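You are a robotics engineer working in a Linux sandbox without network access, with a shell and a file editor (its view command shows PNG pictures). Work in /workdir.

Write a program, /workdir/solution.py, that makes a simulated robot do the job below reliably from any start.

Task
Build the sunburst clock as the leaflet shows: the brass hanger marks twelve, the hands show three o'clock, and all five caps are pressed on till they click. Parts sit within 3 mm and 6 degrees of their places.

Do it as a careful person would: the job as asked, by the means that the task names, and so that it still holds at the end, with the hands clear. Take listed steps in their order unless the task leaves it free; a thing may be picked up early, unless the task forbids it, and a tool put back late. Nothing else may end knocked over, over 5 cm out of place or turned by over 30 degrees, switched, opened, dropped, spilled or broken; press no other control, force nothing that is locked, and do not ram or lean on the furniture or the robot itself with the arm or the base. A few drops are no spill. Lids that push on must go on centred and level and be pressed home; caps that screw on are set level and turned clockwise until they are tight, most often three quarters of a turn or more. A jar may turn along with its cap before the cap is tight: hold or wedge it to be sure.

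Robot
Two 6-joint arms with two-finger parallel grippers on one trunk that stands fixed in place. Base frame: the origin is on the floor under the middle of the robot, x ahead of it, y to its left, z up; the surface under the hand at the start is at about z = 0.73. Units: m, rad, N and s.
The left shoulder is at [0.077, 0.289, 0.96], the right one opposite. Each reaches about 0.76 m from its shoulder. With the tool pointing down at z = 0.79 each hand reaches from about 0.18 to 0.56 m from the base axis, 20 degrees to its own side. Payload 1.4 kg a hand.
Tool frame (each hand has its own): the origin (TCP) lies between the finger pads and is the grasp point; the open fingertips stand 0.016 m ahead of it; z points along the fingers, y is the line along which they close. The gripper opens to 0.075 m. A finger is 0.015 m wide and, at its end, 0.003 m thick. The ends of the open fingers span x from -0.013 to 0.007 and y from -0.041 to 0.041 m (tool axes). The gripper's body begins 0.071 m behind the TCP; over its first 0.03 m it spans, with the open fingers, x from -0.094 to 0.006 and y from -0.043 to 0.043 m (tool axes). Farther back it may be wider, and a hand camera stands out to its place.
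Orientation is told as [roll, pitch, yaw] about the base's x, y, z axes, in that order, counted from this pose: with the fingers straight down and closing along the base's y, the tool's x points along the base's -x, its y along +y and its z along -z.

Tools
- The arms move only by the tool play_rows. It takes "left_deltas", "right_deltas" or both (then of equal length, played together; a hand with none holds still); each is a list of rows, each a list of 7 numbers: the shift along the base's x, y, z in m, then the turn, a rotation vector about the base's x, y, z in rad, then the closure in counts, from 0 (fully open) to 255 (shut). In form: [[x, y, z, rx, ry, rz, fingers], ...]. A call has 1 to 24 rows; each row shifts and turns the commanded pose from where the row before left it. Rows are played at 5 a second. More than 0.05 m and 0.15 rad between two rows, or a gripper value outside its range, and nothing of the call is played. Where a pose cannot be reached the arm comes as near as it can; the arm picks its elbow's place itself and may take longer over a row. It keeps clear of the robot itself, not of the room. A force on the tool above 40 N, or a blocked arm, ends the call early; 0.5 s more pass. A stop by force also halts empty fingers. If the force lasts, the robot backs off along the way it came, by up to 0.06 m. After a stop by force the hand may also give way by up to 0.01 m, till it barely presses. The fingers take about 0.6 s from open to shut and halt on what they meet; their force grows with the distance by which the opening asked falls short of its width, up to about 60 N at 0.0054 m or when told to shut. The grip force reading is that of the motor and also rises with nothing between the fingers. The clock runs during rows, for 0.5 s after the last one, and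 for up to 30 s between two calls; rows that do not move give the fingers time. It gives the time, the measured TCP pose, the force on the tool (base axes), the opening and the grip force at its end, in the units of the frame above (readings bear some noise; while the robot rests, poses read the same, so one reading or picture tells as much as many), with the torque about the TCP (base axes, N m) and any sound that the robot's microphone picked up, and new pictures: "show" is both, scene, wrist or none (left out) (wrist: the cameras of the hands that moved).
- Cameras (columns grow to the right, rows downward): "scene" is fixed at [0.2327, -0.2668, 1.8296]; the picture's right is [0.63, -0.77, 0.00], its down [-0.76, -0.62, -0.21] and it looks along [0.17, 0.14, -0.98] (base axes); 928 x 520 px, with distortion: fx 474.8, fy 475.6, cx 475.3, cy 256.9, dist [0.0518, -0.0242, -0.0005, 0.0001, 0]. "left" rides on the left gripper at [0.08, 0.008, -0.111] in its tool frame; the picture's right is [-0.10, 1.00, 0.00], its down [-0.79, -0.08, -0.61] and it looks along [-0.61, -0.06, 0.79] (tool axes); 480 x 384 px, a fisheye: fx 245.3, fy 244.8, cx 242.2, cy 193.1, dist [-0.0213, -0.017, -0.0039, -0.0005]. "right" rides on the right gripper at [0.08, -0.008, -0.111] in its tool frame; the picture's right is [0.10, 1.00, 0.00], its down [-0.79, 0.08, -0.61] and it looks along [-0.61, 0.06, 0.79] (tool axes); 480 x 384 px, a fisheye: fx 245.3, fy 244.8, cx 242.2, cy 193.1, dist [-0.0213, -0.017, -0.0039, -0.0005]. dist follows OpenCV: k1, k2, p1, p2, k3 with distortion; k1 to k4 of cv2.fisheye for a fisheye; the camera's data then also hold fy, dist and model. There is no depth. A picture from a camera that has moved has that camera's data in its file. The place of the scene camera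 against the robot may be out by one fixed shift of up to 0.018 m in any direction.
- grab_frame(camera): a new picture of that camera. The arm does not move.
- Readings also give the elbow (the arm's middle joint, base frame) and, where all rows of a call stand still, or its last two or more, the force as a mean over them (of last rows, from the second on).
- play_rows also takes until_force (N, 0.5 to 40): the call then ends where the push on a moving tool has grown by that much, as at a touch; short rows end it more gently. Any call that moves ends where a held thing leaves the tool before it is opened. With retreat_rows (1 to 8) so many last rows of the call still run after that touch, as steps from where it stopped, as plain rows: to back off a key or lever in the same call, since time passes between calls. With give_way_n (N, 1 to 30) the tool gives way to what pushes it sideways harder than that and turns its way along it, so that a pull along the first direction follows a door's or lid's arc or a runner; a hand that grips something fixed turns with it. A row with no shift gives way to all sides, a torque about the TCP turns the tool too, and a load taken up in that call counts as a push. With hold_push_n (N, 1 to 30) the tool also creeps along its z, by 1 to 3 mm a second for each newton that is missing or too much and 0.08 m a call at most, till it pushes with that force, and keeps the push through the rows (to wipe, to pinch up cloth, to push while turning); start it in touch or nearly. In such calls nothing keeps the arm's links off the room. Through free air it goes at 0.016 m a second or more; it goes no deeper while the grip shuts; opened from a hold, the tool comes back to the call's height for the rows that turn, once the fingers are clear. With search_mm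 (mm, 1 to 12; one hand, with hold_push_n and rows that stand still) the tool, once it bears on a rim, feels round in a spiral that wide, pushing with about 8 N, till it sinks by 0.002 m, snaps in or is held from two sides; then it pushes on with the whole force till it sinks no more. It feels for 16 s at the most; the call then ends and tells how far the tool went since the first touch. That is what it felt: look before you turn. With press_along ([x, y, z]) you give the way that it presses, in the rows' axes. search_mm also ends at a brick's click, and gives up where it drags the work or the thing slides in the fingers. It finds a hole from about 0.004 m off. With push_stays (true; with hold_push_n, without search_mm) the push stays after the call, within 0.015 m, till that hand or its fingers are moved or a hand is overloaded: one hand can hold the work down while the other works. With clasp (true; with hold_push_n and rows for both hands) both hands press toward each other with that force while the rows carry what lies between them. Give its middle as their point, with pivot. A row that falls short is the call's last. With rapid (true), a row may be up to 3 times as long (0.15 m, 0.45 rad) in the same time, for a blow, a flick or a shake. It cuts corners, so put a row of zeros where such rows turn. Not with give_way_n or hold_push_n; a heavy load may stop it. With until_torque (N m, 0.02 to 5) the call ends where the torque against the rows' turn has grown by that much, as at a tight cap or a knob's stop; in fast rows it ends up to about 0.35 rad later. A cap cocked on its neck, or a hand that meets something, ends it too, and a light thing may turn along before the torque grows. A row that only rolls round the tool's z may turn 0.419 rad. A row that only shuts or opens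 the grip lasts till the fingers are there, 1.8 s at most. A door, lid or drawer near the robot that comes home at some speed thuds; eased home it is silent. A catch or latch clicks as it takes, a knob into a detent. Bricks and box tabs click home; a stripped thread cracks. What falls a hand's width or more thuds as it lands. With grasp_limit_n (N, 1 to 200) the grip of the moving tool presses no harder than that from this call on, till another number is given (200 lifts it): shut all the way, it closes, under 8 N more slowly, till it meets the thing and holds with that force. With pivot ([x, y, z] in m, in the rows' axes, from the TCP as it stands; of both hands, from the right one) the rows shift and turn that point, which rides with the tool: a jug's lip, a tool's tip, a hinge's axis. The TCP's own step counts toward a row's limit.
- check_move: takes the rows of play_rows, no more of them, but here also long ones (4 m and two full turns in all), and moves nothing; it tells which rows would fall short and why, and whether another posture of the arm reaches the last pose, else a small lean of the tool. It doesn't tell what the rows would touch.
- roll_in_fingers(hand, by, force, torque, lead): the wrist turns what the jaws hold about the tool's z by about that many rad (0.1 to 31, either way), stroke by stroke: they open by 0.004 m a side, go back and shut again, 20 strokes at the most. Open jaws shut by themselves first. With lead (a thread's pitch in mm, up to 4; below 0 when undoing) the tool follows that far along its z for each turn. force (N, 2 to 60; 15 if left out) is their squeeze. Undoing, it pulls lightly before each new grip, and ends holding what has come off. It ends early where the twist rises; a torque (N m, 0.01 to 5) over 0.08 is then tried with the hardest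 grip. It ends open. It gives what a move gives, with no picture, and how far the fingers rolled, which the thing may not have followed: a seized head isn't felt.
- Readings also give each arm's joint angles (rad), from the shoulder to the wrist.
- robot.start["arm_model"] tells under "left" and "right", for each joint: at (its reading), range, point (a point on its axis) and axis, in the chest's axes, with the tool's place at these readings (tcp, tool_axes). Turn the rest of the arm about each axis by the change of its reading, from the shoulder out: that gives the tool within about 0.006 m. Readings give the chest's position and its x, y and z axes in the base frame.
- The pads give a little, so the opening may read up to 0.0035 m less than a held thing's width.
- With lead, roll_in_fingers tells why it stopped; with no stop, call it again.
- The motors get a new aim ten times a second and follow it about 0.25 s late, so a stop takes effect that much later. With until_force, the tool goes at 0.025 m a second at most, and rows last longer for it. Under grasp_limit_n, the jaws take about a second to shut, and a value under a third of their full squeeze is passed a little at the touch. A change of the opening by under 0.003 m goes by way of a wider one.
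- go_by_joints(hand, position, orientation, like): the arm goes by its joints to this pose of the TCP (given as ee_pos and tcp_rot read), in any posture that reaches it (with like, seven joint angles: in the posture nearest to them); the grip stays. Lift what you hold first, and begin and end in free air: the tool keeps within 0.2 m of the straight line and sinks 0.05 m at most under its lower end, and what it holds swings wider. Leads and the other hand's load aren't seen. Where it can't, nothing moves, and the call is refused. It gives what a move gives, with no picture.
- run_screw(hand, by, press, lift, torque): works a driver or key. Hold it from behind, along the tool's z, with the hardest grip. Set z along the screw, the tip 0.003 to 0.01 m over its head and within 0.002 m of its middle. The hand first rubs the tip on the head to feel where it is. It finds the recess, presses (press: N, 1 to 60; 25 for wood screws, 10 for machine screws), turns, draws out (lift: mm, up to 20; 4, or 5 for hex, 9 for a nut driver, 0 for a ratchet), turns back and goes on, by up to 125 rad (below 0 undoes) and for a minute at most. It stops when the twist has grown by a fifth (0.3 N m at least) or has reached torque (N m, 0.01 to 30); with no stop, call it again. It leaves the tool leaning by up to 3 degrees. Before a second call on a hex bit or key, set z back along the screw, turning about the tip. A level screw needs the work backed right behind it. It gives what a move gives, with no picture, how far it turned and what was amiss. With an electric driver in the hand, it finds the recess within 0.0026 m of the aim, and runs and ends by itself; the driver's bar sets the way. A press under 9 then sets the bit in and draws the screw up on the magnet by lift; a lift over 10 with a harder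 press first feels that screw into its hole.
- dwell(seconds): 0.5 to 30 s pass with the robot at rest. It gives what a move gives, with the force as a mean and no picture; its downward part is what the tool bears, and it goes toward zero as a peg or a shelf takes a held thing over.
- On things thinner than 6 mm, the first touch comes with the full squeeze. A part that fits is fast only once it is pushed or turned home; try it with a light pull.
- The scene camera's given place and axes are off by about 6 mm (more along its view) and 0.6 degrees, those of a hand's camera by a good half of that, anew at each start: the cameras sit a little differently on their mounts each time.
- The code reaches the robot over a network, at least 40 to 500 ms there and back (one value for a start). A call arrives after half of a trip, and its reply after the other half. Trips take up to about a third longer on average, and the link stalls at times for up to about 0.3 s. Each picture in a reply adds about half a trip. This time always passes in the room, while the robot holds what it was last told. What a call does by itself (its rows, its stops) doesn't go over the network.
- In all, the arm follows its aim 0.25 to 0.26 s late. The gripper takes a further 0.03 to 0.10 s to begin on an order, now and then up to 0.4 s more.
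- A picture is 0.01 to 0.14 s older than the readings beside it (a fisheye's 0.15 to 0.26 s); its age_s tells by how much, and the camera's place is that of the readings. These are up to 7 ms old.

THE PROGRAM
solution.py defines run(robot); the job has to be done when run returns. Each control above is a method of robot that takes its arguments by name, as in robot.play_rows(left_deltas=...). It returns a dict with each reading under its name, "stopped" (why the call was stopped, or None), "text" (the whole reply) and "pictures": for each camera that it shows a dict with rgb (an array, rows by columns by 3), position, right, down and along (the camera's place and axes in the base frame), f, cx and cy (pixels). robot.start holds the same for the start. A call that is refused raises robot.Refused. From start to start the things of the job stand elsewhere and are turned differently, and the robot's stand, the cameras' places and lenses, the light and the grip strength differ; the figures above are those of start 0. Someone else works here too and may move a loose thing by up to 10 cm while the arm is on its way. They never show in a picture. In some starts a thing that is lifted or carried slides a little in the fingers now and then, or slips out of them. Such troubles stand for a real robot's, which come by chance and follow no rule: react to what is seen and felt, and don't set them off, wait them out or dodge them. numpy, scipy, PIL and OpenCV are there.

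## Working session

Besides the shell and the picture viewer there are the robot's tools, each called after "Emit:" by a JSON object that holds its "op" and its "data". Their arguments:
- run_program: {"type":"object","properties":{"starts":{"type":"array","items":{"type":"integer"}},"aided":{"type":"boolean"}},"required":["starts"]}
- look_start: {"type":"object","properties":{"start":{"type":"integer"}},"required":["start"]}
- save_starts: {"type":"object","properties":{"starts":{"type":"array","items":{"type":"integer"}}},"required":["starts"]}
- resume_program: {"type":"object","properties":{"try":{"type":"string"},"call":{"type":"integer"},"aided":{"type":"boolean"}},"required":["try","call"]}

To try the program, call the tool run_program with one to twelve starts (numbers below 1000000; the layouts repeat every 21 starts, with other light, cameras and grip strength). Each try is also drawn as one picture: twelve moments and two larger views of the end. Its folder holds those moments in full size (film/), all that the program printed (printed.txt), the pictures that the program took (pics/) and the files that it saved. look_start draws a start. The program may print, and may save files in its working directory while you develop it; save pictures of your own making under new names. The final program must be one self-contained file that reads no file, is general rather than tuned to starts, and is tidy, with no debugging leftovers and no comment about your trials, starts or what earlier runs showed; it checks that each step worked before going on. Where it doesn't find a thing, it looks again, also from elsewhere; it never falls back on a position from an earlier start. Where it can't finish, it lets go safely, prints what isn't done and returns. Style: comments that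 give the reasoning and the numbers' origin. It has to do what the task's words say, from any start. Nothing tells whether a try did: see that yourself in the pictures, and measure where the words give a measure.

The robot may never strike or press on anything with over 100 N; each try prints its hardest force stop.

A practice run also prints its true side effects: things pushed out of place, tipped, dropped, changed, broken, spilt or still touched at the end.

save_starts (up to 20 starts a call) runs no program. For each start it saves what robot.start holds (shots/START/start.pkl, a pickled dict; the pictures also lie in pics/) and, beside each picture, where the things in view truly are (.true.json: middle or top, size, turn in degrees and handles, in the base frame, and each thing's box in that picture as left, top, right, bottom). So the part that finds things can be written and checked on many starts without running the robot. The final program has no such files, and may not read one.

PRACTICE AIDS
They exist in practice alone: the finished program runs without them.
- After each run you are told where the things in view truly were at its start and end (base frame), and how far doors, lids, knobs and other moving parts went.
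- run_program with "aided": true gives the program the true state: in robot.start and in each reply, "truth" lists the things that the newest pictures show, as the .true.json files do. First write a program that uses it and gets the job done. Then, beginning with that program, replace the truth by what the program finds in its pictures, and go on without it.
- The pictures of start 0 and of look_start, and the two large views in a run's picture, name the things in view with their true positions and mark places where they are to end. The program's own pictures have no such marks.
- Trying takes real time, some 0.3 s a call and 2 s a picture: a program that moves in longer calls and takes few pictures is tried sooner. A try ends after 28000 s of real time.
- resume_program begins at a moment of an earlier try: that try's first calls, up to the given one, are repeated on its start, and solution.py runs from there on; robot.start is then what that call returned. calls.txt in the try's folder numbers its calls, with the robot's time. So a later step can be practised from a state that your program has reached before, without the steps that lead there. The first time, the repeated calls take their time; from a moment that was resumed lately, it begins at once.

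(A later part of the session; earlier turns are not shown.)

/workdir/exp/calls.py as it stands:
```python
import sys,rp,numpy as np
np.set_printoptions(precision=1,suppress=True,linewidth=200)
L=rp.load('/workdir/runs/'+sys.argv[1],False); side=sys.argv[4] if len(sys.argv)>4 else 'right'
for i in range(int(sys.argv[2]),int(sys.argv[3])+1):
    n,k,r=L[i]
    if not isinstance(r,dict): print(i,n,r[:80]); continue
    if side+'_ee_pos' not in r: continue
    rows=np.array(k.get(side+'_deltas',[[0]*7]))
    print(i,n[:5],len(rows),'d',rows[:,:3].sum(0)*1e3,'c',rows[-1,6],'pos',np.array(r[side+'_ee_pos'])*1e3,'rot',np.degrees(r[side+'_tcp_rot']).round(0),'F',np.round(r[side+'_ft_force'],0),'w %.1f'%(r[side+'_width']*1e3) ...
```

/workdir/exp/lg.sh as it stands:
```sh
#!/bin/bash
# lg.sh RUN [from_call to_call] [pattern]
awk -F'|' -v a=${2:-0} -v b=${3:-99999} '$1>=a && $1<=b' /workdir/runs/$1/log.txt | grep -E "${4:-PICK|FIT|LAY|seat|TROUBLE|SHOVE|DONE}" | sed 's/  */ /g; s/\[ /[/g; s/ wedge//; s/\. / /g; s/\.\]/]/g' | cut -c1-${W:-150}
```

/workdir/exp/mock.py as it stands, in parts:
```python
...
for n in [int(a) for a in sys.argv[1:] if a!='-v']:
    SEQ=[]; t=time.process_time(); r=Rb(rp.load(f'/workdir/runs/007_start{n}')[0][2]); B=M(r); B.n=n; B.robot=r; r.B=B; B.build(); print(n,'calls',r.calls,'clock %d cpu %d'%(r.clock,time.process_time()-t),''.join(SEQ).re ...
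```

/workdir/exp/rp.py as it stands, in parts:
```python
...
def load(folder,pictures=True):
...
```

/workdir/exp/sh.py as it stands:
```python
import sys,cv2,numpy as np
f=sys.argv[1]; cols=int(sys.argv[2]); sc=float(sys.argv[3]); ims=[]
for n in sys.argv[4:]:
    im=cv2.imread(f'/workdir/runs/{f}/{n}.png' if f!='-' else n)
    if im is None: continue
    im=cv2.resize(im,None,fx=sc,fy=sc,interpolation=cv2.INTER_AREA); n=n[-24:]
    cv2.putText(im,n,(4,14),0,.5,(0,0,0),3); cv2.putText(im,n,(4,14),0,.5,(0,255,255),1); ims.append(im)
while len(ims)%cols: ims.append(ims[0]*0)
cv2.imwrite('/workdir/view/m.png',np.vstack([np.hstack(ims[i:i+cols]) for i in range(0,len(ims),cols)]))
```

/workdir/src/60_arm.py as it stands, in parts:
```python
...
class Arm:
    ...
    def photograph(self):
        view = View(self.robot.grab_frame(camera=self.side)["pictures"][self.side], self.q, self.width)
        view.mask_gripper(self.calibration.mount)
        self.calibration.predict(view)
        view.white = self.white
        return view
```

```bash
cd /workdir; W=150 exp/lg.sh 024_start211 714 778 "." | grep -v "miss\|match\|found" | head -90; cd exp; python3 calls.py 024_start211 735 750 | cut -c1-200
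```

```text
714|1352 look 0.74 51 [0.3 0.2 -0.4 0 0.1 0 ]
714|1352 load 0.71 0.71 83 [-0.6 -0 0.2 1.4 0.4 0.1]
714|1352 FIT walnut at 11 2.61
717|1360 look None None [0 -0 0 -0 -0 -0]
717|1360 load 0.66 0.66 83 [-0.6 -0.3 0.1 1.9 0.6 0.2]
721|1370 slot [0.1 -0.1 0.6 -0.2 -0.1 0.2] 10.54
723|1372 look 0.42 176 [-3.7 -1.7 -2.3 0 0.5 0.2]
723|1372 load 0.7 0.7 78 [-0.7 -0.6 0.1 2.6 0.8 0.3]
727|1379 look 0.47 177 [-3.2 -1.3 -0.8 0.1 -0.1 -0.1]
727|1379 load 0.55 0.75 77 [2.2 -0.2 -3.7 2.1 3 0.1]
732|1388 look 0.5 177 [-1.6 -0.8 0.1 0.1 -0.3 0 ]
732|1388 load 0.6 0.6 79 [-0.5 -0.7 0.1 0.9 1.3 -0.3]
737|1397 look 0.55 178 [-1.3 -0.9 0.4 0.1 -0.4 0.1]
737|1397 load 0.56 0.74 74 [2.6 -0.1 -3.7 0.8 2.6 -0.5]
737|1397 hover [-2.8 0.1 7 -0.4 1.4 0.2]
739|1400 cage [-0.5 0.4 0.1]
740|1402 cage [-0.4 -0.3 0 ]
741|1403 cage [-0.6 -1.2 -0.2]
743|1406 drop 0.0 width 39.4 [-0.4 1.6 0.2]
744|1406 look 0.52 187 [-1.1 0.4 0.3 0.1 -0.4 0.1]
744|1406 load 0.53 0.53 50 [0.8 -0.8 -0.2 -0.2 -2.5 1.9]
744|1406 perched [-0 -0.8 5.1 0.6 -7.2 -1.8]
745|1407 TROUBLE the right arm stopped: stopped in row 2 (right hand): the held thing left the tool; the commanded pose is now the measured one
747|1410 LAY walnut [380 -380 739] cost 1.73 onward 0.29 spare 26.74
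750|1417 look 0.68 98 [-0.2 1 -0.6 -0.1 0.1 -0 ]
750|1417 load 0.03 0.03 104 [1 0 -0.1 -0 0.9 -0 ]
755|1424 look 0.62 109 [0.5 1.4 -0.1 -0.2 0.1 0 ]
755|1424 PICK walnut [378.8 -465.7 745.3] right cost 3.18 risk 0.72 direct fine lean 11.0 turn 0.0 z 6.7 w 43.0 57.0
758|1429 look 0.71 47 [-0.1 0.2 -1 0 0.1 -0 ]
758|1429 seen walnut 0.72 [-0.7 -1.6 -0.3 -0.4 0.5 -0.2]
764|1440 gripped 41.2 [-0.3 0.8 -0.4]
766|1443 look 0.72 46 [0.2 1.2 -0.5 0.2 0.1 0.2]
766|1443 load 0.72 0.72 105 [-1.5 -0 0.3 0.3 0 -0.2]
766|1443 FIT walnut at 11 2.86
769|1451 look None None [-0 0 0 0 0 -0]
769|1451 load 0.53 0.53 84 [-0.9 -0.4 0.2 1.7 -1 -0.2]
774|1464 slot [3.8 -0.9 12.8 -0.3 -1.6 0 ] 22.52
775|1465 LAY walnut [380 -380 739] cost 4.91 onward 3.43 spare 26.74
776|1471 TROUBLE the right arm didn't arrive
735 play_ 7 d [-0.2  0.3 -0.3] c 142.0 pos [ 531.2 -159.9  789.6] rot [ 4. -9. 32.] F [-10.  -2.   2.] w 40.6  
736 play_ 7 d [ 0.2 -1.  -0.2] c 142.0 pos [ 531.2 -160.2  789.6] rot [ 4. -9. 31.] F [-6. -2.  2.] w 40.6  
738 play_ 1 d [0. 0. 0.] c 102.0 pos [ 531.1 -160.   790.2] rot [ 4. -9. 32.] F [1. 0. 1.] w 45.2  
739 play_ 3 d [-0.3  7.   8.3] c 102.0 pos [ 529.9 -157.7  790. ] rot [ 3. -9. 32.] F [ 9.  2. -0.] w 45.2  
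740 play_ 3 d [  1.2 -10.5  -8.7] c 102.0 pos [ 530.8 -160.5  789.6] rot [  4. -10.  32.] F [-9. -1.  2.] w 45.2  
741 play_ 2 d [-3.   6.6 -0.1] c 102.0 pos [ 530.6 -159.   789.6] rot [ 4. -9. 32.] F [-12.  -4.   1.] w 45.2  
742 play_ 1 d [ 2.3 -1.4  4.2] c 102.0 pos [ 530.5 -160.   789.7] rot [ 4. -9. 32.] F [-1.  0.  1.] w 45.2  
743 play_ 2 d [0. 0. 0.] c 255.0 pos [ 531.4 -160.5  789.8] rot [  3. -10.  31.] F [-5. -0.  0.] w 39.4  
745 play_ 5 d [-1.1  0.6 -1.6] c 255.0 pos [ 530.9 -161.3  789.5] rot [ 3. -9. 32.] F [-6. -2.  1.] w 28.1  stopped in row 2 (right hand): the held 
746 go_by 1 d [0. 0. 0.] c 0 pos [ 530.8 -160.9  789.8] rot [ 3. -9. 32.] F [3. 1. 1.] w 20.0  
747 play_ 5 d [ 2.6 -2.2 26.9] c 255.0 pos [ 528.8 -163.3  807.9] rot [ 3. -9. 32.] F [-3. -1. -2.] w 14.5  
748 play_ 24 d [-159.2 -216.2   28.7] c 255.0 pos [ 376.1 -380.6  848.7] rot [ -5.  -6. -85.] F [ 1. -0.  3.] w 14.5  
749 play_ 5 d [ -2.6   1.3 -68. ] c 255.0 pos [ 374.  -379.6  782. ] rot [ -5.  -6. -85.] F [0. 0. 2.] w 13.9  
```

```bash
cd /workdir/exp; python3 calls.py 024_start211 750 795 | cut -c1-170; ls ../runs/024_start211/s | awk '$1>"0730" && $1<"0800"' | tr '\n' ' '; python3 sh.py - 3 0.55 ../runs/024_start211/s/{0737,0744,0750,0766,0769}_load.jpg ../runs/024_start211/s/0758_seen.jpg
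```

```text
751 play_ 6 d [ -1.3  -4.3 -19.6] c 255.0 pos [ 372.1 -380.5  761.2] rot [ -5.  -6. -86.] F [ 0.  1. -1.] w 0.0  stopped in row 6 (right hand): the held 
752 play_ 1 d [0. 0. 0.] c 153.0 pos [ 372.2 -380.3  761.1] rot [ -5.  -6. -86.] F [ 1. -0.  0.] w 29.9  
753 play_ 6 d [ 4.8 -1.7 41.7] c 153.0 pos [ 372.9 -381.5  796.8] rot [ -5.  -6. -86.] F [-0.  0. -2.] w 29.9  
754 go_by 1 d [0. 0. 0.] c 0 pos [ 372.4 -381.3  796.9] rot [ -5.  -6. -86.] F [ 0.  0. -1.] w 29.9  
756 play_ 9 d [ -1.1 -72.  -32.2] c 153.0 pos [ 374.6 -453.5  769.1] rot [ -6.  -8. -91.] F [-1. -1.  2.] w 29.9  
757 play_ 1 d [0. 0. 0.] c 61.0 pos [ 374.3 -453.8  769. ] rot [ -6.  -8. -91.] F [-0. -1.  2.] w 57.1  
759 play_ 7 d [ 3.1 -4.7  1.7] c 61.0 pos [ 374.6 -456.5  765.7] rot [ -6.  -9. -91.] F [-3.  1.  1.] w 57.1  
760 play_ 7 d [ 0.9 -0.1  0.3] c 61.0 pos [ 376.1 -458.9  766.9] rot [ -6.  -9. -91.] F [ 1. -0.  1.] w 57.1  
761 play_ 5 d [ -0.5  -1.  -12.1] c 61.0 pos [ 376.8 -460.   759.6] rot [ -6.  -9. -91.] F [0. 1. 1.] w 57.1  
762 play_ 7 d [-0.4  0.9  4. ] c 61.0 pos [ 375.9 -458.3  758.8] rot [ -6.  -9. -91.] F [ 2. -1.  0.] w 57.1  
763 play_ 1 d [0.8 0.  0.3] c 61.0 pos [ 376.  -458.1  758.8] rot [ -6.  -9. -91.] F [0. 0. 0.] w 57.1  
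764 play_ 2 d [0. 0. 0.] c 142.0 pos [ 375.8 -458.4  758.9] rot [ -6.  -9. -91.] F [ 3. -1.  1.] w 41.2  
765 play_ 5 d [ 3.7 -2.3 24.8] c 142.0 pos [ 376.7 -457.9  778.5] rot [ -6.  -9. -91.] F [ 2. -3. -2.] w 41.2  
767 play_ 24 d [155.8 305.4  23.3] c 142.0 pos [ 534.2 -157.1  803.6] rot [ 2. -4. 32.] F [ 2. -0.  0.] w 41.2  
768 play_ 3 d [  1.6   1.4 -15. ] c 142.0 pos [ 540.6 -154.6  793.3] rot [ 1. -5. 32.] F [10.  3.  0.] w 41.2  
770 play_ 4 d [ 1.8 -3.3  1.8] c 142.0 pos [ 529.6 -158.7  785.5] rot [ 4. -1. 32.] F [-7. -1.  0.] w 41.2  
771 play_ 7 d [1.6 2.1 5. ] c 142.0 pos [ 534.  -156.8  792.7] rot [ 3. -3. 32.] F [ 1.  0. -0.] w 41.2  
772 play_ 5 d [ -2.8   3.9 -10.1] c 142.0 pos [ 541.  -152.8  797.1] rot [ 3. -5. 32.] F [-6. -1.  4.] w 40.9  
773 play_ 7 d [ 2.8 -1.8  4.1] c 142.0 pos [ 543.2 -153.6  801.8] rot [ 3. -5. 32.] F [3. 2. 2.] w 40.6  
774 play_ 7 d [ 0.5 -1.3 -0.2] c 142.0 pos [ 544.  -152.6  804.4] rot [ 3. -6. 32.] F [-3. -1.  2.] w 40.3  
775 play_ 5 d [-4.3 -2.4 37.3] c 142.0 pos [ 539.3 -154.9  833.5] rot [ 3. -7. 32.] F [-10.  -2.  -1.] w 40.3  
776 play_ 24 d [-165.6 -217.3  -57.5] c 142.0 pos [ 406.5 -346.1  803. ] rot [  3.  -1. -87.] F [-3.  7. 15.] w 33.9 thud 
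777 go_by 1 d [0. 0. 0.] c 0 pos [ 399.5 -342.3  796.8] rot [  2.  -0. -87.] F [-1. -0. -2.] w 33.6  
778 play_ 1 d [0. 0. 0.] c 107.0 pos [ 402.7 -343.4  798.3] rot [  2.  -1. -87.] F [ 1. -0. -1.] w 43.5  
779 play_ 6 d [ 0.2  2.2 37.4] c 107.0 pos [ 403.  -342.8  834.3] rot [  3.  -1. -87.] F [-0.  1. -2.] w 43.5  
781 play_ 10 d [-13.   10.4 -74.8] c 107.0 pos [ 400.7 -336.1  790.6] rot [ -8.  -9. -60.] F [-2. -0. 13.] w 43.5  
782 play_ 1 d [0. 0. 0.] c 61.0 pos [ 396.4 -338.4  791.9] rot [-10.  -9. -59.] F [-4. -2. 15.] w 56.8  
784 play_ 7 d [ 4.5 -4.3 -4.5] c 61.0 pos [ 397.  -339.   790.2] rot [ -7.  -5. -60.] F [-6. -0. 16.] w 56.8  
785 play_ 7 d [5.1 2.1 6.4] c 61.0 pos [ 397.8 -339.1  790.7] rot [ -7.  -4. -60.] F [-6. -1. 14.] w 56.8  
786 play_ 8 d [ -4.3   2.8 -16.4] c 61.0 pos [ 397.7 -339.   790.4] rot [ -7.  -5. -60.] F [-4. -3. 24.] w 56.8  
787 play_ 7 d [0. 0. 0.] c 61.0 pos [ 397.8 -338.9  790.3] rot [ -7.  -5. -59.] F [-8. -3. 23.] w 56.8  
788 play_ 7 d [0.2 2.2 0.2] c 61.0 pos [ 397.7 -338.1  790.7] rot [ -7.  -5. -59.] F [-5. -4. 24.] w 56.8  
789 play_ 8 d [0. 0. 0.] c 61.0 pos [ 397.8 -338.   790.7] rot [ -7.  -5. -60.] F [-5. -3. 23.] w 56.8  
790 play_ 8 d [ 0.  0. -0.] c 61.0 pos [ 397.9 -337.9  790.7] rot [ -7.  -5. -60.] F [-4. -3. 23.] w 56.8  
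791 play_ 1 d [0. 0. 0.] c 28.0 pos [ 403.4 -337.1  789.3] rot [ -6.  -6. -60.] F [-4. -2. 21.] w 66.7  
792 play_ 7 d [ 8.5 -7.7 79.5] c 28.0 pos [ 404.2 -338.   824. ] rot [ -6.  -6. -60.] F [-1.  0. -2.] w 66.7  
794 play_ 24 d [-24.1 -21.9 -43.1] c 28.0 pos [ 385.7 -364.7  793.6] rot [ 0.  8. 59.] F [ 1. -2.  4.] w 66.7  
795 play_ 14 d [ 25.2  12.6 -24.7] c 28.0 pos [ 433.8 -362.4  784.2] rot [  3.   8. 108.] F [ 0. -5.  7.] w 67.0  
0732_load.jpg 0737_load.jpg 0744_load.jpg 0750_load.jpg 0758_seen.jpg 0766_load.jpg 0769_load.jpg 0783_seen.jpg 
```

View /workdir/view/m.png

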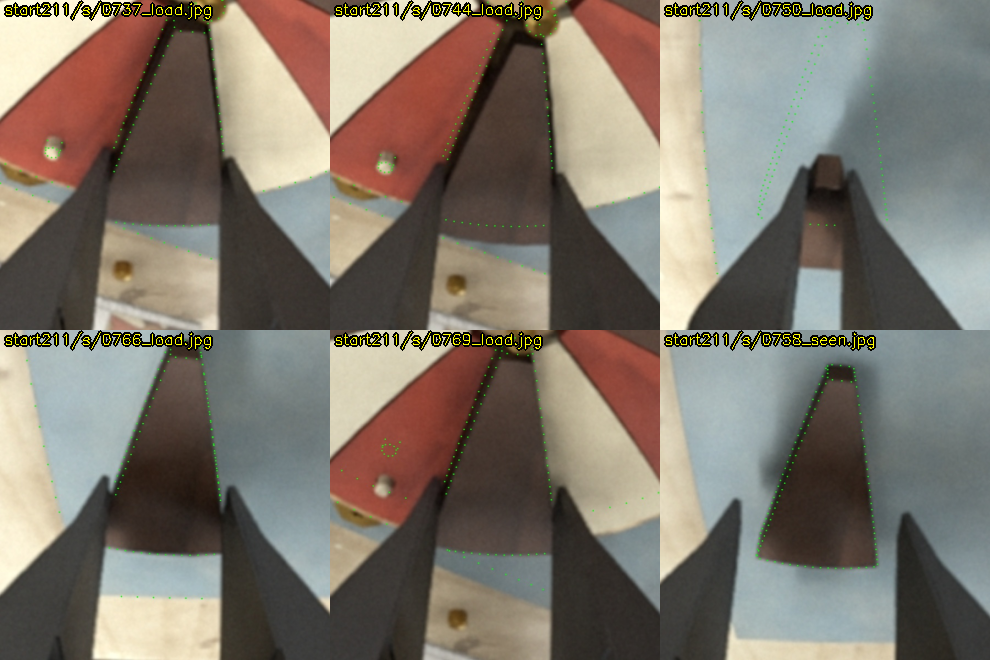

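```bash
cd /workdir/exp; ls ../runs/024_start211/pics | wc -l;  ls ../runs/024_start211/pics | sed -n '100,104p'; cat rp.py | head -50; W=150 ./lg.sh 024_start211 714 724 "miss"; W=150 ./lg.sh 024_start211 766 776 "miss"; python3 calls.py 024_start211 714 724 | cut -c1-170
```

```text
390
156_left.png
167_right.json
167_right.png
176_right.json
176_right.png
import pickle,glob,cv2,numpy as np,os
def load(folder,pictures=True):
    L=[]; f=open(folder+'/log.pkl','rb')
    while True:
        try: L.append(pickle.load(f))
        except EOFError: break
    if pictures:
        files=sorted(glob.glob(folder+'/pics/*.png')); by={}
        for n in files:
            im=cv2.imread(n)[:,:,::-1].copy(); by[int(im.sum())]=(im,n)
        for _,_,r in L:
            if isinstance(r,dict):
                for p in r['pictures'].values(): p['rgb'],p['file']=by.get(p['rgb'],(None,None))
    return L
class End(BaseException): pass
class Replay:
    class Refused(Exception): pass
    def __init__(s,folder):
        s.L=load(folder); s.start=s.L[0][2]; s.calls=0; s.truth=s.start.get('truth'); s.clock=0
    def __getattr__(s,name):
        def call(**kw):
            s.calls+=1
            if s.calls>=len(s.L): raise End('log ends')
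            n,k,r=s.L[s.calls]
            if n!=name or ('show' in k)!=('show' in kw): raise End(f'call {s.calls}: {name} {list(kw)} but log has {n} {list(k)}')
            if isinstance(r,str): raise s.Refused(r)
            s.truth=r.get('truth') or s.truth; s.clock=r.get('clock',s.clock)
            return r
        return call
717|1360 miss [2 3.6 4 ]
718|1364 miss [-2.7 0.6 -0.1]
719|1366 miss [-0.2 1.6 1.2]
720|1368 miss [-1.2 -0.6 -5.9]
721|1370 miss [-0.1 0.1 -0.6]
723|1372 miss [-0.5 -0.7 -0.4]
724|1375 miss [1.5 0 0.6]
769|1451 miss [-0.4 2.6 5.1]
770|1453 miss [11.8 4.1 14.2]
771|1456 miss [7.4 2.6 6.8]
772|1458 miss [-1 -0.2 -5.1]
773|1460 miss [-2.5 -0.7 -9.7]
774|1464 miss [-3.6 -1.1 -12.6]
715 play_ 24 d [162.2 263.   14.3] c 142.0 pos [ 540.9 -155.6  804.4] rot [ 2. -6. 32.] F [2. 0. 0.] w 40.6  
716 play_ 2 d [ 0.5  0.5 -4.9] c 142.0 pos [ 536.9 -156.4  794.3] rot [ 3. -5. 32.] F [-12.  -3.   0.] w 40.6  
718 play_ 7 d [2.5 1.2 6. ] c 142.0 pos [ 542.3 -155.4  798.5] rot [ 3. -6. 32.] F [-2. -0.  1.] w 40.6  
719 play_ 7 d [ 0.  -1.7  0.7] c 142.0 pos [ 539.6 -157.2  797.1] rot [ 3. -6. 32.] F [ 8.  2. -0.] w 40.6  
720 play_ 4 d [-0.1  6.5 -1.9] c 142.0 pos [ 540.1 -152.3  798. ] rot [ 3. -6. 32.] F [ 2.  0. -0.] w 40.6  
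721 play_ 7 d [-0.9 -4.1 -4.6] c 142.0 pos [ 539.3 -153.5  792.8] rot [ 3. -6. 33.] F [10.  3.  0.] w 40.6  
722 play_ 7 d [ -9.9 -10.6   3.5] c 142.0 pos [ 531.  -160.6  792.6] rot [ 3. -8. 32.] F [-8. -2. -2.] w 40.6  
724 play_ 7 d [ 1.   2.  -3.4] c 142.0 pos [ 528.9 -161.3  792. ] rot [ 3. -6. 32.] F [ 4.  3. -0.] w 40.6  
```

```bash
cd /workdir/exp; cat > fr.py <<'E'
# fr.py RUN COLS SCALE calls... : the full pictures of these calls
import sys,rp,cv2,numpy as np,pickle,glob
run,cols,sc=sys.argv[1],int(sys.argv[2]),float(sys.argv[3]); L=rp.load('/workdir/runs/'+run,False)
idx=[i for i,(n,k,r) in enumerate(L) if n=='grab_frame']
files=sorted(glob.glob('/workdir/runs/'+run+'/pics/*.png'),key=lambda f:int(f.split('/')[-1].split('_')[0]))
files=[f for f in files if not f.split('/')[-1].startswith('000')]
ims=[]
for c in map(int,sys.argv[4:]):
    k=min(range(len(idx)),key=lambda j:abs(idx[j]-c)); im=cv2.resize(cv2.imread(files[k]),None,fx=sc,fy=sc,interpolation=cv2.INTER_CUBIC if sc>1 else cv2.INTER_AREA)
    cv2.putText(im,str(idx[k]),(4,16),0,.55,(0,255,255),2); ims.append(im)
while len(ims)%cols: ims.append(ims[0]*0)
cv2.imwrite('/workdir/view/m.png',np.vstack([np.hstack(ims[i:i+cols]) for i in range(0,len(ims),cols)])); print(len(idx),len(files))
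E
python3 fr.py 024_start211 2 1 717 769 750 780
```

```text
192 192
```

View /workdir/view/m.png

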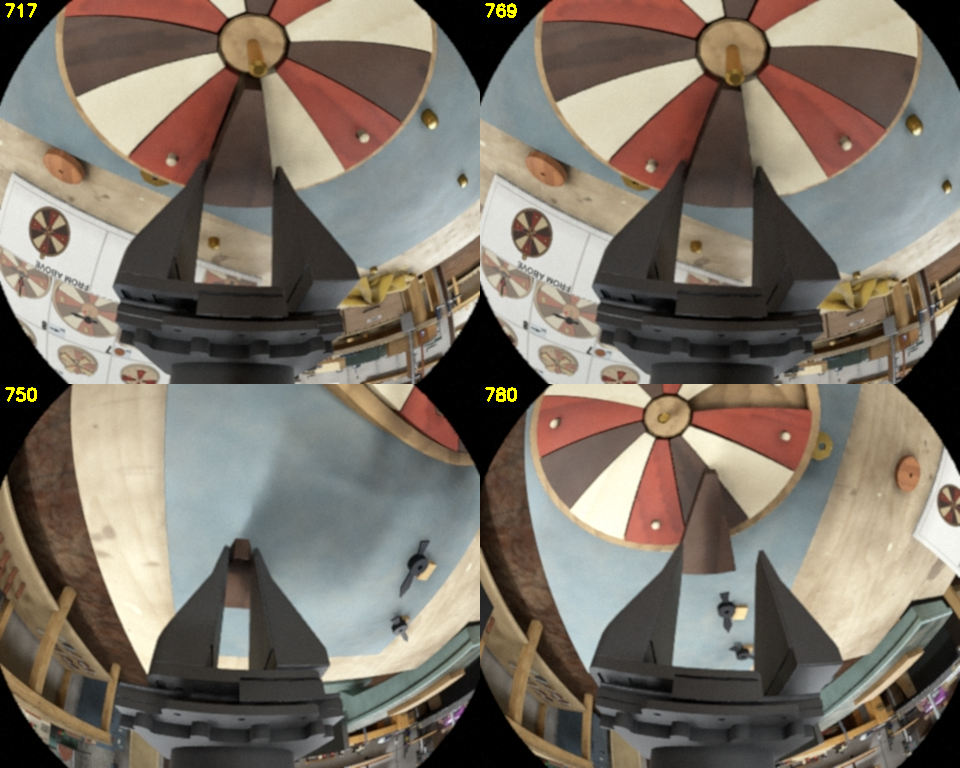

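```bash
cd /workdir/exp; W=90 ./lg.sh 024_start211 590 770 "look|PICK|SHOVE|FIT|behind" | awk '{printf "%s | ", $0} END{print ""}' | fold -w 4000; cat ../src/45_calibration.py; grep -c "look None" ../runs/024*/log.txt
```

```text
594|1121 look 0.61 88 [1.4 -1.2 -0.2 -0.3 -0.1 0 ] | 594|1121 FIT walnut at 2 0.86 | 597|1128 look 0.6 210 [-1.6 -0.7 -1.1 -0.3 0.1 -0 ] | 601|1134 look 0.57 215 [-1.6 -0.5 -0.5 -0.3 0.1 -0.1] | 606|1144 look 0.59 216 [-0.5 -0.9 -0.5 -0.3 0 -0.1] | 611|1152 look 0.53 214 [-1.6 -0.4 -0.8 -0.3 0.1 -0 ] | 616|1164 look 0.58 223 [-1.8 -0.4 -0.7 -0.2 0.1 -0.1] | 628|1183 SHOVE walnut [664.5 -368.7 736 ] right risk 11.09 gain 7.12 [32.4 12.7 33.7] 6.0  | 632|1193 look 0.61 18 [-0.6 -0.6 0.1 -0.1 0.1 -0.1] | 634|1200 behind [4.4 0.8 1.4] | 634|1200 behind [4.4 0.8 1.4] | 637|1203 look 0.55 15 [-1.8 -0.3 -0.6 -0.1 0.3 0.1] | 637|1203 SHOVE walnut [688.5 -365 735 ] right risk 8.75 gain 6.51 [-6.2 -7.8 34 ] 11.0 lea | 641|1212 look 0.82 17 [-1.2 0.1 -0.8 0 0.2 0 ] | 643|1218 behind [-5.2 -0.8 -8 ] | 643|1218 behind [-5.2 -0.8 -8 ] | 646|1221 look 0.66 9 [-0.5 -0.1 -0.5 0 0.1 -0.1] | 649|1230 look None None [0 0 -0 -0 0 0] | 649|1230 SHOVE walnut [666.3 -385.6 734.7] right risk 7.24 gain 4.82 [-1.3 -14.9 0 ] 11.0  | 654|1245 look 0.83 19 [-1.5 -0.5 -0.6 -0.1 0.2 -0 ] | 657|1252 behind [-5 -2.6 -5.7] | 657|1252 behind [-5 -2.6 -5.7] | 660|1255 look 0.82 14 [-2.1 -0.2 -0.9 -0.1 0.3 0.1] | 660|1255 PICK walnut [670.5 -397.6 735.2] right cost 6.32 risk 2.32 lean 45.0 turn -10.0 z | 663|1262 look 0.63 33 [-3 -1.5 -1.3 -0.3 0.5 -0.1] | 663|1262 SHOVE walnut [675.3 -402.5 733.2] right risk 9.88 gain 8.0 [-14.3 -4.6 0 ] 11.0 l | 667|1273 look 0.62 15 [-2.3 0.3 -1.4 0 0.3 0.1] | 669|1279 behind [-4.5 0.9 -6.6] | 669|1279 behind [-4.5 0.9 -6.6] | 672|1282 look 0.71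 11 [-1.2 0.2 -0.9 0 0.2 0.1] | 672|1282 PICK walnut [661.9 -403.2 735.5] right cost 5.72 risk 1.72 lean 45.0 turn -10.0 z | 675|1288 look 0.68 32 [-0.9 -0.7 0 -0.2 0.1 -0 ] | 682|1300 look 0.57 31 [-2.7 -1.5 -0.6 -0.2 0.4 -0.2] | 687|1307 look 0.59 47 [0.2 -0.3 0.4 -0.1 -0.1 -0 ] | 687|1307 PICK walnut [614.3 -431.4 744.3] right cost 5.29 risk 1.29 lean 40.0 turn -10.0 z | 690|1311 look 0.62 31 [0.4 -0.5 0.5 -0.1 -0.2 -0.1] | 697|1323 look 0.72 32 [-0.4 -0.8 0.4 -0.2 -0 -0.1] | 699|1328 look 0.66 62 [-0 -0.5 -0.1 -0.1 -0 -0.1] | 703|1335 PICK walnut [375.8 -419.5 745.5] right cost 3.27 risk 0.72 direct fine lean 11.0  | 706|1339 look 0.71 38 [0.1 -0 -0.8 0 0.1 -0 ] | 714|1352 look 0.74 51 [0.3 0.2 -0.4 0 0.1 0 ] | 714|1352 FIT walnut at 11 2.61 | 717|1360 look None None [0 -0 0 -0 -0 -0] | 723|1372 look 0.42 176 [-3.7 -1.7 -2.3 0 0.5 0.2] | 727|1379 look 0.47 177 [-3.2 -1.3 -0.8 0.1 -0.1 -0.1] | 732|1388 look 0.5 177 [-1.6 -0.8 0.1 0.1 -0.3 0 ] | 737|1397 look 0.55 178 [-1.3 -0.9 0.4 0.1 -0.4 0.1] | 744|1406 look 0.52 187 [-1.1 0.4 0.3 0.1 -0.4 0.1] | 750|1417 look 0.68 98 [-0.2 1 -0.6 -0.1 0.1 -0 ] | 755|1424 look 0.62 109 [0.5 1.4 -0.1 -0.2 0.1 0 ] | 755|1424 PICK walnut [378.8 -465.7 745.3] right cost 3.18 risk 0.72 direct fine lean 11.0  | 758|1429 look 0.71 47 [-0.1 0.2 -1 0 0.1 -0 ] | 766|1443 look 0.72 46 [0.2 1.2 -0.5 0.2 0.1 0.2] | 766|1443 FIT walnut at 11 2.86 | 769|1451 look None None [-0 0 0 0 0 -0] | 


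# ---------------------------------------------------------------- calibration

class Calibration:
    """Where one hand and its camera truly are for given readings.

    The errors are a shift of the whole arm (3), an offset of each joint (6), the sag under gravity of joints two
    to five (4) and the lean of the trunk (2). A Kalman filter learns them from pictures of the board and the base.
    """

    # The readings are 2 to 6 degrees off, nearly all of it in the wrist; the usual sag was measured on the arm.
    USUAL = np.r_[0, 0, 0, 0, 0, 0.7, 0, 0, 0, 0.2, 1.45, 0.55, -1.8, 0, -0.7] * DEG
    SIGMA = np.r_[[8 * MM] * 3, np.array([0.7, 0.5, 0.4, 4, 3, 3, 0.4, 0.3, 0.3, 0.5, 0.15, 0.5]) * DEG]
    # What the calibration leaves over from one posture to the next.
    PLAY = spread([0.8 * MM] * 3, [0.07 * DEG] * 3, [0.2 * DEG] * 3, [0] * 6)

    def __init__(self, chain, mount):
        self.chain, self.mount = chain, mount
        # With the tool straight ahead the fingertips are only millimetres off, whatever the offsets are.
        ahead = chain.joints(shift(*chain.root + (0.35, 0, 0)) @ DOWN)
        basis = np.eye(15)
        basis[:3, 3:] = -difference(self.tool(ahead, 1e-6 * basis[3:]), chain.pose(ahead))[:, :3].T * 1e6
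        self.usual, self.basis = basis @ self.USUAL, basis * self.SIGMA
        self.errors, self.covariance = self.usual, self.basis @ self.basis.T

    def offsets(self, q, errors):
        """Each joint sags by its lever to the gripper's weight, counted from the lever of a middling posture."""
        pitches = np.cumsum(q[..., 1:4], -1)
        levers = np.cumsum((np.sin(pitches) * (self.chain.links + (0, 0, 0.08)))[..., ::-1], -1)[..., ::-1]
        loads = np.concatenate([levers / (0.4, 0.3, 0.15) - (1, 1, 0), -np.cos(pitches[..., 2:]) * np.sin(q[..., 4:5])], -1)
        return errors[..., 3:9] + (loads * errors[..., 9:13]) @ np.eye(6)[1:5]

    def footing(self, errors):
        return shift(*(errors[..., :3] + self.chain.root).T) @ rx(errors[..., 13]) @ ry(errors[..., 14]) \
            @ shift(*-self.chain.root)

    def tool(self, q, errors=None):
        errors = self.errors if errors is None else errors
        return self.footing(errors) @ self.chain.pose(q + self.offsets(q, errors))

    def joints(self, T):
        """The readings at which the tool truly has the pose T."""
        q = true = self.chain.joints(inverse(self.footing(self.errors)) @ T)
        for _ in range(3):
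            q = true - self.offsets(q, self.errors)
        return q

    def predict(self, view):
        view.pose = self.tool(view.q) @ self.mount

    def learn_mount(self, views):
        """The fingers are in every picture, and their outline places the camera against them."""
        covariance = spread([4 * MM] * 3, [0.25 * DEG] * 3)
        found = []
        for view in views:
            view.pose, view.free[:] = self.mount, True
            found.append(fit_edges(view, fingertips_shape(view.width), np.eye(4), covariance))
        steps = np.array([difference(fit.pose, np.eye(4)) for fit in found])
        self.mount = inverse(nudge(np.eye(4), np.median(steps, 0))) @ self.mount
        for view in views:
            view.mask_gripper(self.mount)

    def learn(self, view, shape, place, blockers=()):
        """Fits a shape that stands at a known place; corrects the view's pose by it and updates the errors."""
        self.predict(view)
        seems = self.tool(view.q) @ inverse(self.tool(view.q, self.errors + 1e-6 * np.eye(15))) @ place
        jacobian = difference(seems, place).T * 1e6
        expected = jacobian @ (self.covariance + self.PLAY) @ jacobian.T
        fit = fit_edges(view, shape, place, expected, blockers)
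        step = difference(fit.pose, place)
        # A weak or very surprising fit has caught the wrong edges (30 is far out for chi-square with 6 degrees).
        if fit.support < 0.38 or step @ np.linalg.solve(expected, step) > 30:
            return None
        gain = self.covariance @ jacobian.T @ np.linalg.inv(expected)
        self.errors = self.errors + gain @ step
        self.covariance = self.covariance - gain @ (expected - fit.covariance) @ gain.T
        view.pose = place @ inverse(fit.pose) @ view.pose
        return fit


def chroma(rgb):
    """Log ratios red/green and blue/green; they change little with the brightness."""
    level = np.log(np.asarray(rgb, np.float32) + 4)
    return level[..., [0, 2]] - level[..., 1:2]


def hit_level(origins, rays, z):
    return origins + rays * ((z - origins[..., 2]) / np.minimum(rays[..., 2], -0.05))[..., None]


def board_depth(points):
    """How far points of the base's frame lie inside the board's edge (below 0 outside)."""
    return np.minimum(points[..., :2] - BOARD_LOW, BOARD_HIGH - points[..., :2]).min(-1)


def rough_calibration(calibration, views, board=None):
    """Brings an arm to within a few pixels by colour alone: the board is the one blue thing on a wooden table.

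    Without a board's pose given, it is found and returned; the arm's own shift in x and y then counts as none.
    """
    pixels = np.mgrid[6:views[0].rgb.shape[1]:10, 6:views[0].rgb.shape[0]:10].reshape(2, -1).T.astype(float)
    index, rays, colours = [], [], []
    for i, view in enumerate(views):
        calibration.predict(view)
        seen = pixels[view.shows(pixels)]
        points = hit_level(view.pose[:3, 3], view.rays(seen) @ view.pose[:3, :3].T, BOARD_TOP)
        seen = seen[norm(points - view.pose[:3, 3]) < 0.5]
        index += [i] * len(seen)
        rays.append(view.rays(seen))
        colours.append(cv2.blur(view.rgb, (5, 5))[seen[:, 1].astype(int), seen[:, 0].astype(int)])
    rays, colours, q = np.vstack(rays), np.vstack(colours), np.array([view.q for view in views])
    redness = chroma(colours) @ (1, -1)
    lit = colours[:, 1] > 70
    # Wood is some 0.4 redder than the board, and the leaflet's paper some 0.15.
    blue = lit & (redness < np.percentile(redness[lit], 12) + 0.11)

    def ground(errors):
        cameras = (calibration.tool(q, errors) @ calibration.mount)[index]
        return hit_level(cameras[:, :3, 3], np.einsum("nij,nj->ni", cameras[:, :3, :3], rays), BOARD_TOP)

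    def misfit(points, place, scale):
        local = apply(inverse(place), points)
        inside = np.minimum(board_depth(local), norm(local[:, :2]) - BASE_RADIUS - 0.004)
        # Parts lie on the board, so a pixel that isn't blue there says less.
        wrong = np.maximum(0, np.where(blue, -inside, inside))
        return np.where(blue, 1, 0.7) * np.tanh(wrong / scale)

    free = [0, 1, 2, 6, 7, 8]
    if board is None:
        points = ground(calibration.errors)[::4]
        middle = np.median(ground(calibration.errors)[blue], 0)
        places = [shift(middle[0] + x, middle[1] + y, BOARD_TOP) @ rz(turn) for x in np.arange(-0.09, 0.1, 0.03)
                  for y in np.arange(-0.21, 0.22, 0.03) for turn in np.arange(-30, 31, 15) * DEG]
        depths = (board_depth(apply(inverse(place), points)) for place in places)
        scores = [((depth > 0) & (norm(points[:, :2] - place[:2, 3]) > BASE_RADIUS)) @ (blue[::4] - 0.5)
                  for depth, place in zip(depths, places)]
        board, free = places[np.argmax(scores)], free[2:]

    def unpack(x):
        errors = calibration.usual + calibration.basis[:, free] @ x[:len(free)]
        return errors, board @ (shift(*x[4:6] * 0.05) @ rz(x[6] * 0.1) if len(x) > 6 else np.eye(4))

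    x = np.zeros(6 if len(free) == 6 else 7)
    for scale in (0.04, 0.015, 0.006):
        x = least_squares(lambda x: np.r_[misfit(ground(unpack(x)[0]), unpack(x)[1], scale), 0.5 * x], x,
                          ftol=1e-3, diff_step=None, max_nfev=15).x
    calibration.errors, board = unpack(x)
    return board
../runs/024_start210/log.txt:3
../runs/024_start211/log.txt:56
../runs/024_start212/log.txt:11
../runs/024_start213/log.txt:1
../runs/024_start214/log.txt:109
../runs/024_start215/log.txt:8
../runs/024_start216/log.txt:1
../runs/024_start217/log.txt:1
../runs/024_start218/log.txt:48
../runs/024_start219/log.txt:12
../runs/024_start220/log.txt:1
../runs/024_start221/log.txt:5
```

```bash
cd /workdir/exp; cat dv.py; cat ../src/40_vision.py | sed -n '50,126p'; grep -n "look None" ../runs/024_start{210,212,213,215,216,217,219,220,221}/log.txt | sed 's/.*start//; s/log.txt:[0-9]*://; s/look.*//' | tr -d ' ' | tr '\n' ' '
```

```text
import sys,os; sys.path[:0]=['/workdir','/workdir/exp']
from solution import *
import rp,pickle,time
np.set_printoptions(precision=2,suppress=True,linewidth=190)
def reading(d,side):
    r=d[side+'_tcp_rot']; return shift(*d[side+'_ee_pos'])@rz(r[2])@ry(r[1])@rx(r[0])@DOWN
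def campose(p):
    u,_,vt=np.linalg.svd(np.array([p['right'],p['down'],p['along']],float).T); T=shift(*p['position']); T[:3,:3]=u@vt; return T
def draw(view,items,sc=3,mask=True,blockers=(),gamma=1):
    im=cv2.resize(np.ascontiguousarray(view.rgb[:,:,::-1]),None,fx=sc,fy=sc,interpolation=cv2.INTER_CUBIC)
    if gamma!=1: im=(255*(im/255.)**gamma).astype(np.uint8)
    if mask:
        m=cv2.resize(view.free.astype(np.uint8),None,fx=sc,fy=sc,interpolation=cv2.INTER_NEAREST)
        im[m!=cv2.erode(m,np.ones((3,3)))]=(255,0,255)
    for sh,T in items:
        for u in view.outline(sh,T,blockers)[1]: cv2.circle(im,tuple(np.round(((u+.5)*sc-.5)*8).astype(int).tolist()),7,(0,255,0),-1,cv2.LINE_AA,3)
    return im
def crop(im,view,point,half,sc):
    u=(view.project(np.array(point))*sc).astype(int); im=cv2.copyMakeBorder(im,half,half,half,half,0); u=np.clip(u,0,[im.shape[1]-2*half,im.shape[0]-2*half])
    return im[u[1]:u[1]+2*half,u[0]:u[0]+2*half].copy()
def sheet(name,ims,cols):
    ims=list(ims)
    while len(ims)%cols: ims.append(ims[0]*0)
    cv2.imwrite('/workdir/view/'+name+'.png',np.vstack([np.hstack(ims[i:i+cols]) for i in range(0,len(ims),cols)]))
def label(im,t):
    cv2.putText(im,str(t),(4,14),0,.5,(0,0,0),3); cv2.putText(im,str(t),(4,14),0,.5,(0,255,255),1); return im
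LM=board_shape()+base_shape()+pins_shape()
np.set_printoptions(precision=2,suppress=True,linewidth=190)
def views(folder,side='right',n0=6):
    L=rp.load('/workdir/runs/'+folder); st=L[0][2]
    class Rb: start=st
    R=Arm(Rb,side); cal=R.calibration; V=[]; last=st; way=np.zeros(6); prev=R.q
    for i,(n,k,r) in enumerate(L):
        if isinstance(r,str): continue
        if n=='grab_frame':
            if side not in r['pictures']: continue
            v=View(r['pictures'][side],R.q,R.width); v.i=i; v.way=way; V.append(v); v.truth=r.get('truth')
        elif side+'_ee_pos' in r: R.take(r); way=np.clip(way+(R.q-prev)/(.12*DEG),-1,1); prev=R.q
    cal.learn_mount(V[:n0])
    for v in V: v.mask_gripper(cal.mount)
    s=int(folder.split('start')[-1])%21; d={10:(0,-.1),12:(0,-.05),18:(-.05,-.1)}.get(s,(0,0)); board=shift(.463+d[0],-.19+d[1],BOARD_TOP)
    rough_calibration(cal,V[:n0],board)
    for p in range(2):
        cal.covariance=cal.basis@cal.basis.T; F=[cal.learn(v,LM,board,[(LM,board)]) for v in V[:n0]]
    for v in V[n0:]: cal.predict(v)
    return L,R,V,board
def ortho(v,T,xr,yr,res):
    x,y=np.meshgrid(np.arange(*xr,res),np.arange(*yr,res)); P=apply(T,np.stack([x,y,0*x],-1).reshape(-1,3)*MM)
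    return v.colours(v.project(P).reshape(x.shape+(2,))).clip(0,255).astype(np.uint8)[:,:,::-1].copy()
def plot(series,xr,yr,title='',size=(480,360),lines=False,gx=None,gy=None):
    im=np.full((size[1],size[0],3),255,np.uint8); cols=[(200,0,0),(0,0,220),(0,150,0),(200,0,200),(0,160,200),(90,90,90),(200,160,0),(0,0,0)]
    P=lambda x,y:(int((x-xr[0])/(xr[1]-xr[0])*size[0]),int((yr[1]-y)/(yr[1]-yr[0])*size[1]))
    for x in gx if gx is not None else np.linspace(*xr,9): cv2.line(im,P(x,yr[0]),P(x,yr[1]),(220,220,220)); cv2.putText(im,'%.3g'%x,(P(x,0)[0]+2,size[1]-4),0,.35,(0,0,0))
    for y in gy if gy is not None else np.linspace(*yr,9): cv2.line(im,P(xr[0],y),P(xr[1],y),(220,220,220)); cv2.putText(im,'%.3g'%y,(2,P(0,y)[1]-2),0,.35,(0,0,0))
    for k,(X,Y) in enumerate(series):
        pts=[P(x,y) for x,y in zip(X,np.clip(Y,*yr))]
        for p in pts: cv2.circle(im,p,2,cols[k%8],-1)
        if lines: cv2.polylines(im,[np.array(pts)],False,cols[k%8])
    cv2.putText(im,title,(50,14),0,.5,(0,0,0)); cv2.rectangle(im,(0,0),(size[0]-1,size[1]-1),(0,0,0)); return im
        self.free = cv2.erode(free, np.ones((5, 5))) > 0

    def shows(self, pixels):
        column, row = np.moveaxis(np.clip(pixels.round().astype(int), 0, np.array(self.free.shape[::-1]) - 1), -1, 0)
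        return self.free[row, column]

    def colours(self, pixels):
        where = np.atleast_3d(pixels.T).T.astype(np.float32) if pixels.ndim == 2 else pixels.astype(np.float32)
        found = cv2.remap(self.rgb, where, None, cv2.INTER_CUBIC, borderMode=cv2.BORDER_REPLICATE)
        return found.reshape(pixels.shape[:-1] + (3,)).astype(np.float32)

    def outline(self, shape, pose, blockers=()):
        """Visible edge points of a shape at a pose: in space, in the picture, and the picture's normal there."""
        edges = shape.edges
        sight = apply(inverse(pose), self.pose[:3, 3]) - edges[:, :3]
        one, two = (sight * edges[:, 6:9]).sum(1) > 0, (sight * edges[:, 9:12]).sum(1) > 0
        edges = edges[np.choose(edges[:, 12].astype(int) + 1, [one & two, one != two, one | two])]
        points = apply(pose, edges[:, :3])
        pixels = self.project(points)
        along = self.project(points + 1e-4 * edges[:, 3:6] @ pose[:3, :3].T) - pixels
        # An edge that runs nearly along the line of sight has no direction in the picture.
        keep = self.shows(pixels) & (norm(along) * norm(points - self.pose[:3, 3]) > 0.25e-4 * self.focal[0])
        for other, place in blockers:
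            back = inverse(place)
            keep[keep] = ~other.hides(apply(back, self.pose[:3, 3]), apply(back, points[keep]))
        return points[keep], pixels[keep], unit(along[keep])[:, ::-1] * (1, -1)

    def steps(self, pixels, normals, reach):
        """Colour steps across each edge point within `reach` pixels: their offsets, and weights from 0 to 1."""
        offsets = np.arange(-reach - 1.5, reach + 1.51, 0.5)
        line = pixels[:, None] + offsets[:, None] * normals[:, None]
        sideways = normals[:, None, ::-1] * (1, -1)
        profile = sum(self.colours(line + k * sideways) for k in (-1, 0, 1)) / 3
        step = norm(profile[:, 4:] + profile[:, 3:-1] - profile[:, 1:-3] - profile[:, :-4]) / 3
        before, here, after = step[:, :-2], step[:, 1:-1], step[:, 2:]
        peak = (here > before) & (here >= after)
        fraction = np.where(peak, (before - after) / np.minimum(2 * (before + after - 2 * here), -1e-6), 0)
        # Grain makes steps of up to some 5 grey levels a pixel; a step of 10 counts half.
        return offsets[3:-3] + 0.5 * fraction, peak * here ** 2 / (here ** 2 + 10.0 ** 2)


Fit = namedtuple("Fit", "pose covariance support count")


def spread(*sigmas):
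    return np.diag(np.square(np.hstack(sigmas)))


def fit_edges(view, shape, pose, covariance, blockers=(), start=None, reach=None):
    """Moves a shape until its edges lie on colour steps, held back by a prior (pose, covariance).

    Each step near an edge point pulls with a Gaussian weight that narrows as the fit closes in, so that
    shadows and grain lose to the steps that agree with one another. The search starts as wide as the prior's
    three sigma (`reach`, in pixels), and `support` is the mean weight at its end.
    """
    prior, stiffness = pose, np.linalg.inv(covariance)
    pose = pose if start is None else start
    while True:
        points, pixels, normals = view.outline(shape, pose, blockers)
        if len(points) < 8:
            return Fit(prior, covariance, 0.0, 0)
        moved = view.project(points + 1e-5 * np.eye(3)[:, None]) - pixels
        gradient = (moved * normals).sum(2).T * 1e5
        jacobian = np.c_[gradient, np.cross(points - pose[:3, 3], gradient)]
        reach = reach or np.clip(3 * np.sqrt((jacobian @ covariance * jacobian).sum(1).mean()), 3, 14)
        offsets, weights = view.steps(pixels, normals, np.ceil(reach))
        so_far, step = difference(pose, prior), np.zeros(6)
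        for width in np.geomspace(reach / 2, max(reach / 4, 0.5), 5):
            pull = weights * np.exp(-0.5 * ((offsets - (jacobian @ step)[:, None]) / width) ** 2)
            total = pull.sum(1)
            trust = jacobian.T * (total / (total + 0.15) / (2 * width ** 2))
            information = trust @ jacobian + stiffness
            step = np.linalg.solve(information, trust @ ((pull * offsets).sum(1) / (total + 1e-9)) - stiffness @ so_far)
        pose = nudge(pose, step)
        if reach <= 2:
            return Fit(pose, np.linalg.inv(information), total.mean(), len(points))
        reach = max(0.65 * reach, 2)
210/323|569 210/483|830 210/694|1183 212/59|106 212/200|347 212/207|358 212/247|422 212/347|591 212/373|631 212/506|850 212/585|987 212/594|1003 212/701|1185 212/706|1191 213/661|1093 215/330|613 215/489|916 215/495|925 215/811|1515 215/817|1524 215/1028|1952 215/1035|1963 215/1042|1975 216/652|1263 217/437|817 219/362|587 219/614|1004 219/651|1072 219/703|1160 219/709|1168 219/784|1295 219/882|1453 219/900|1481 219/907|1492 219/910|1498 219/927|1537 219/944|1574 220/550|1116 221/125|208 221/423|694 221/460|753 221/590|975 221/840|1391 
```

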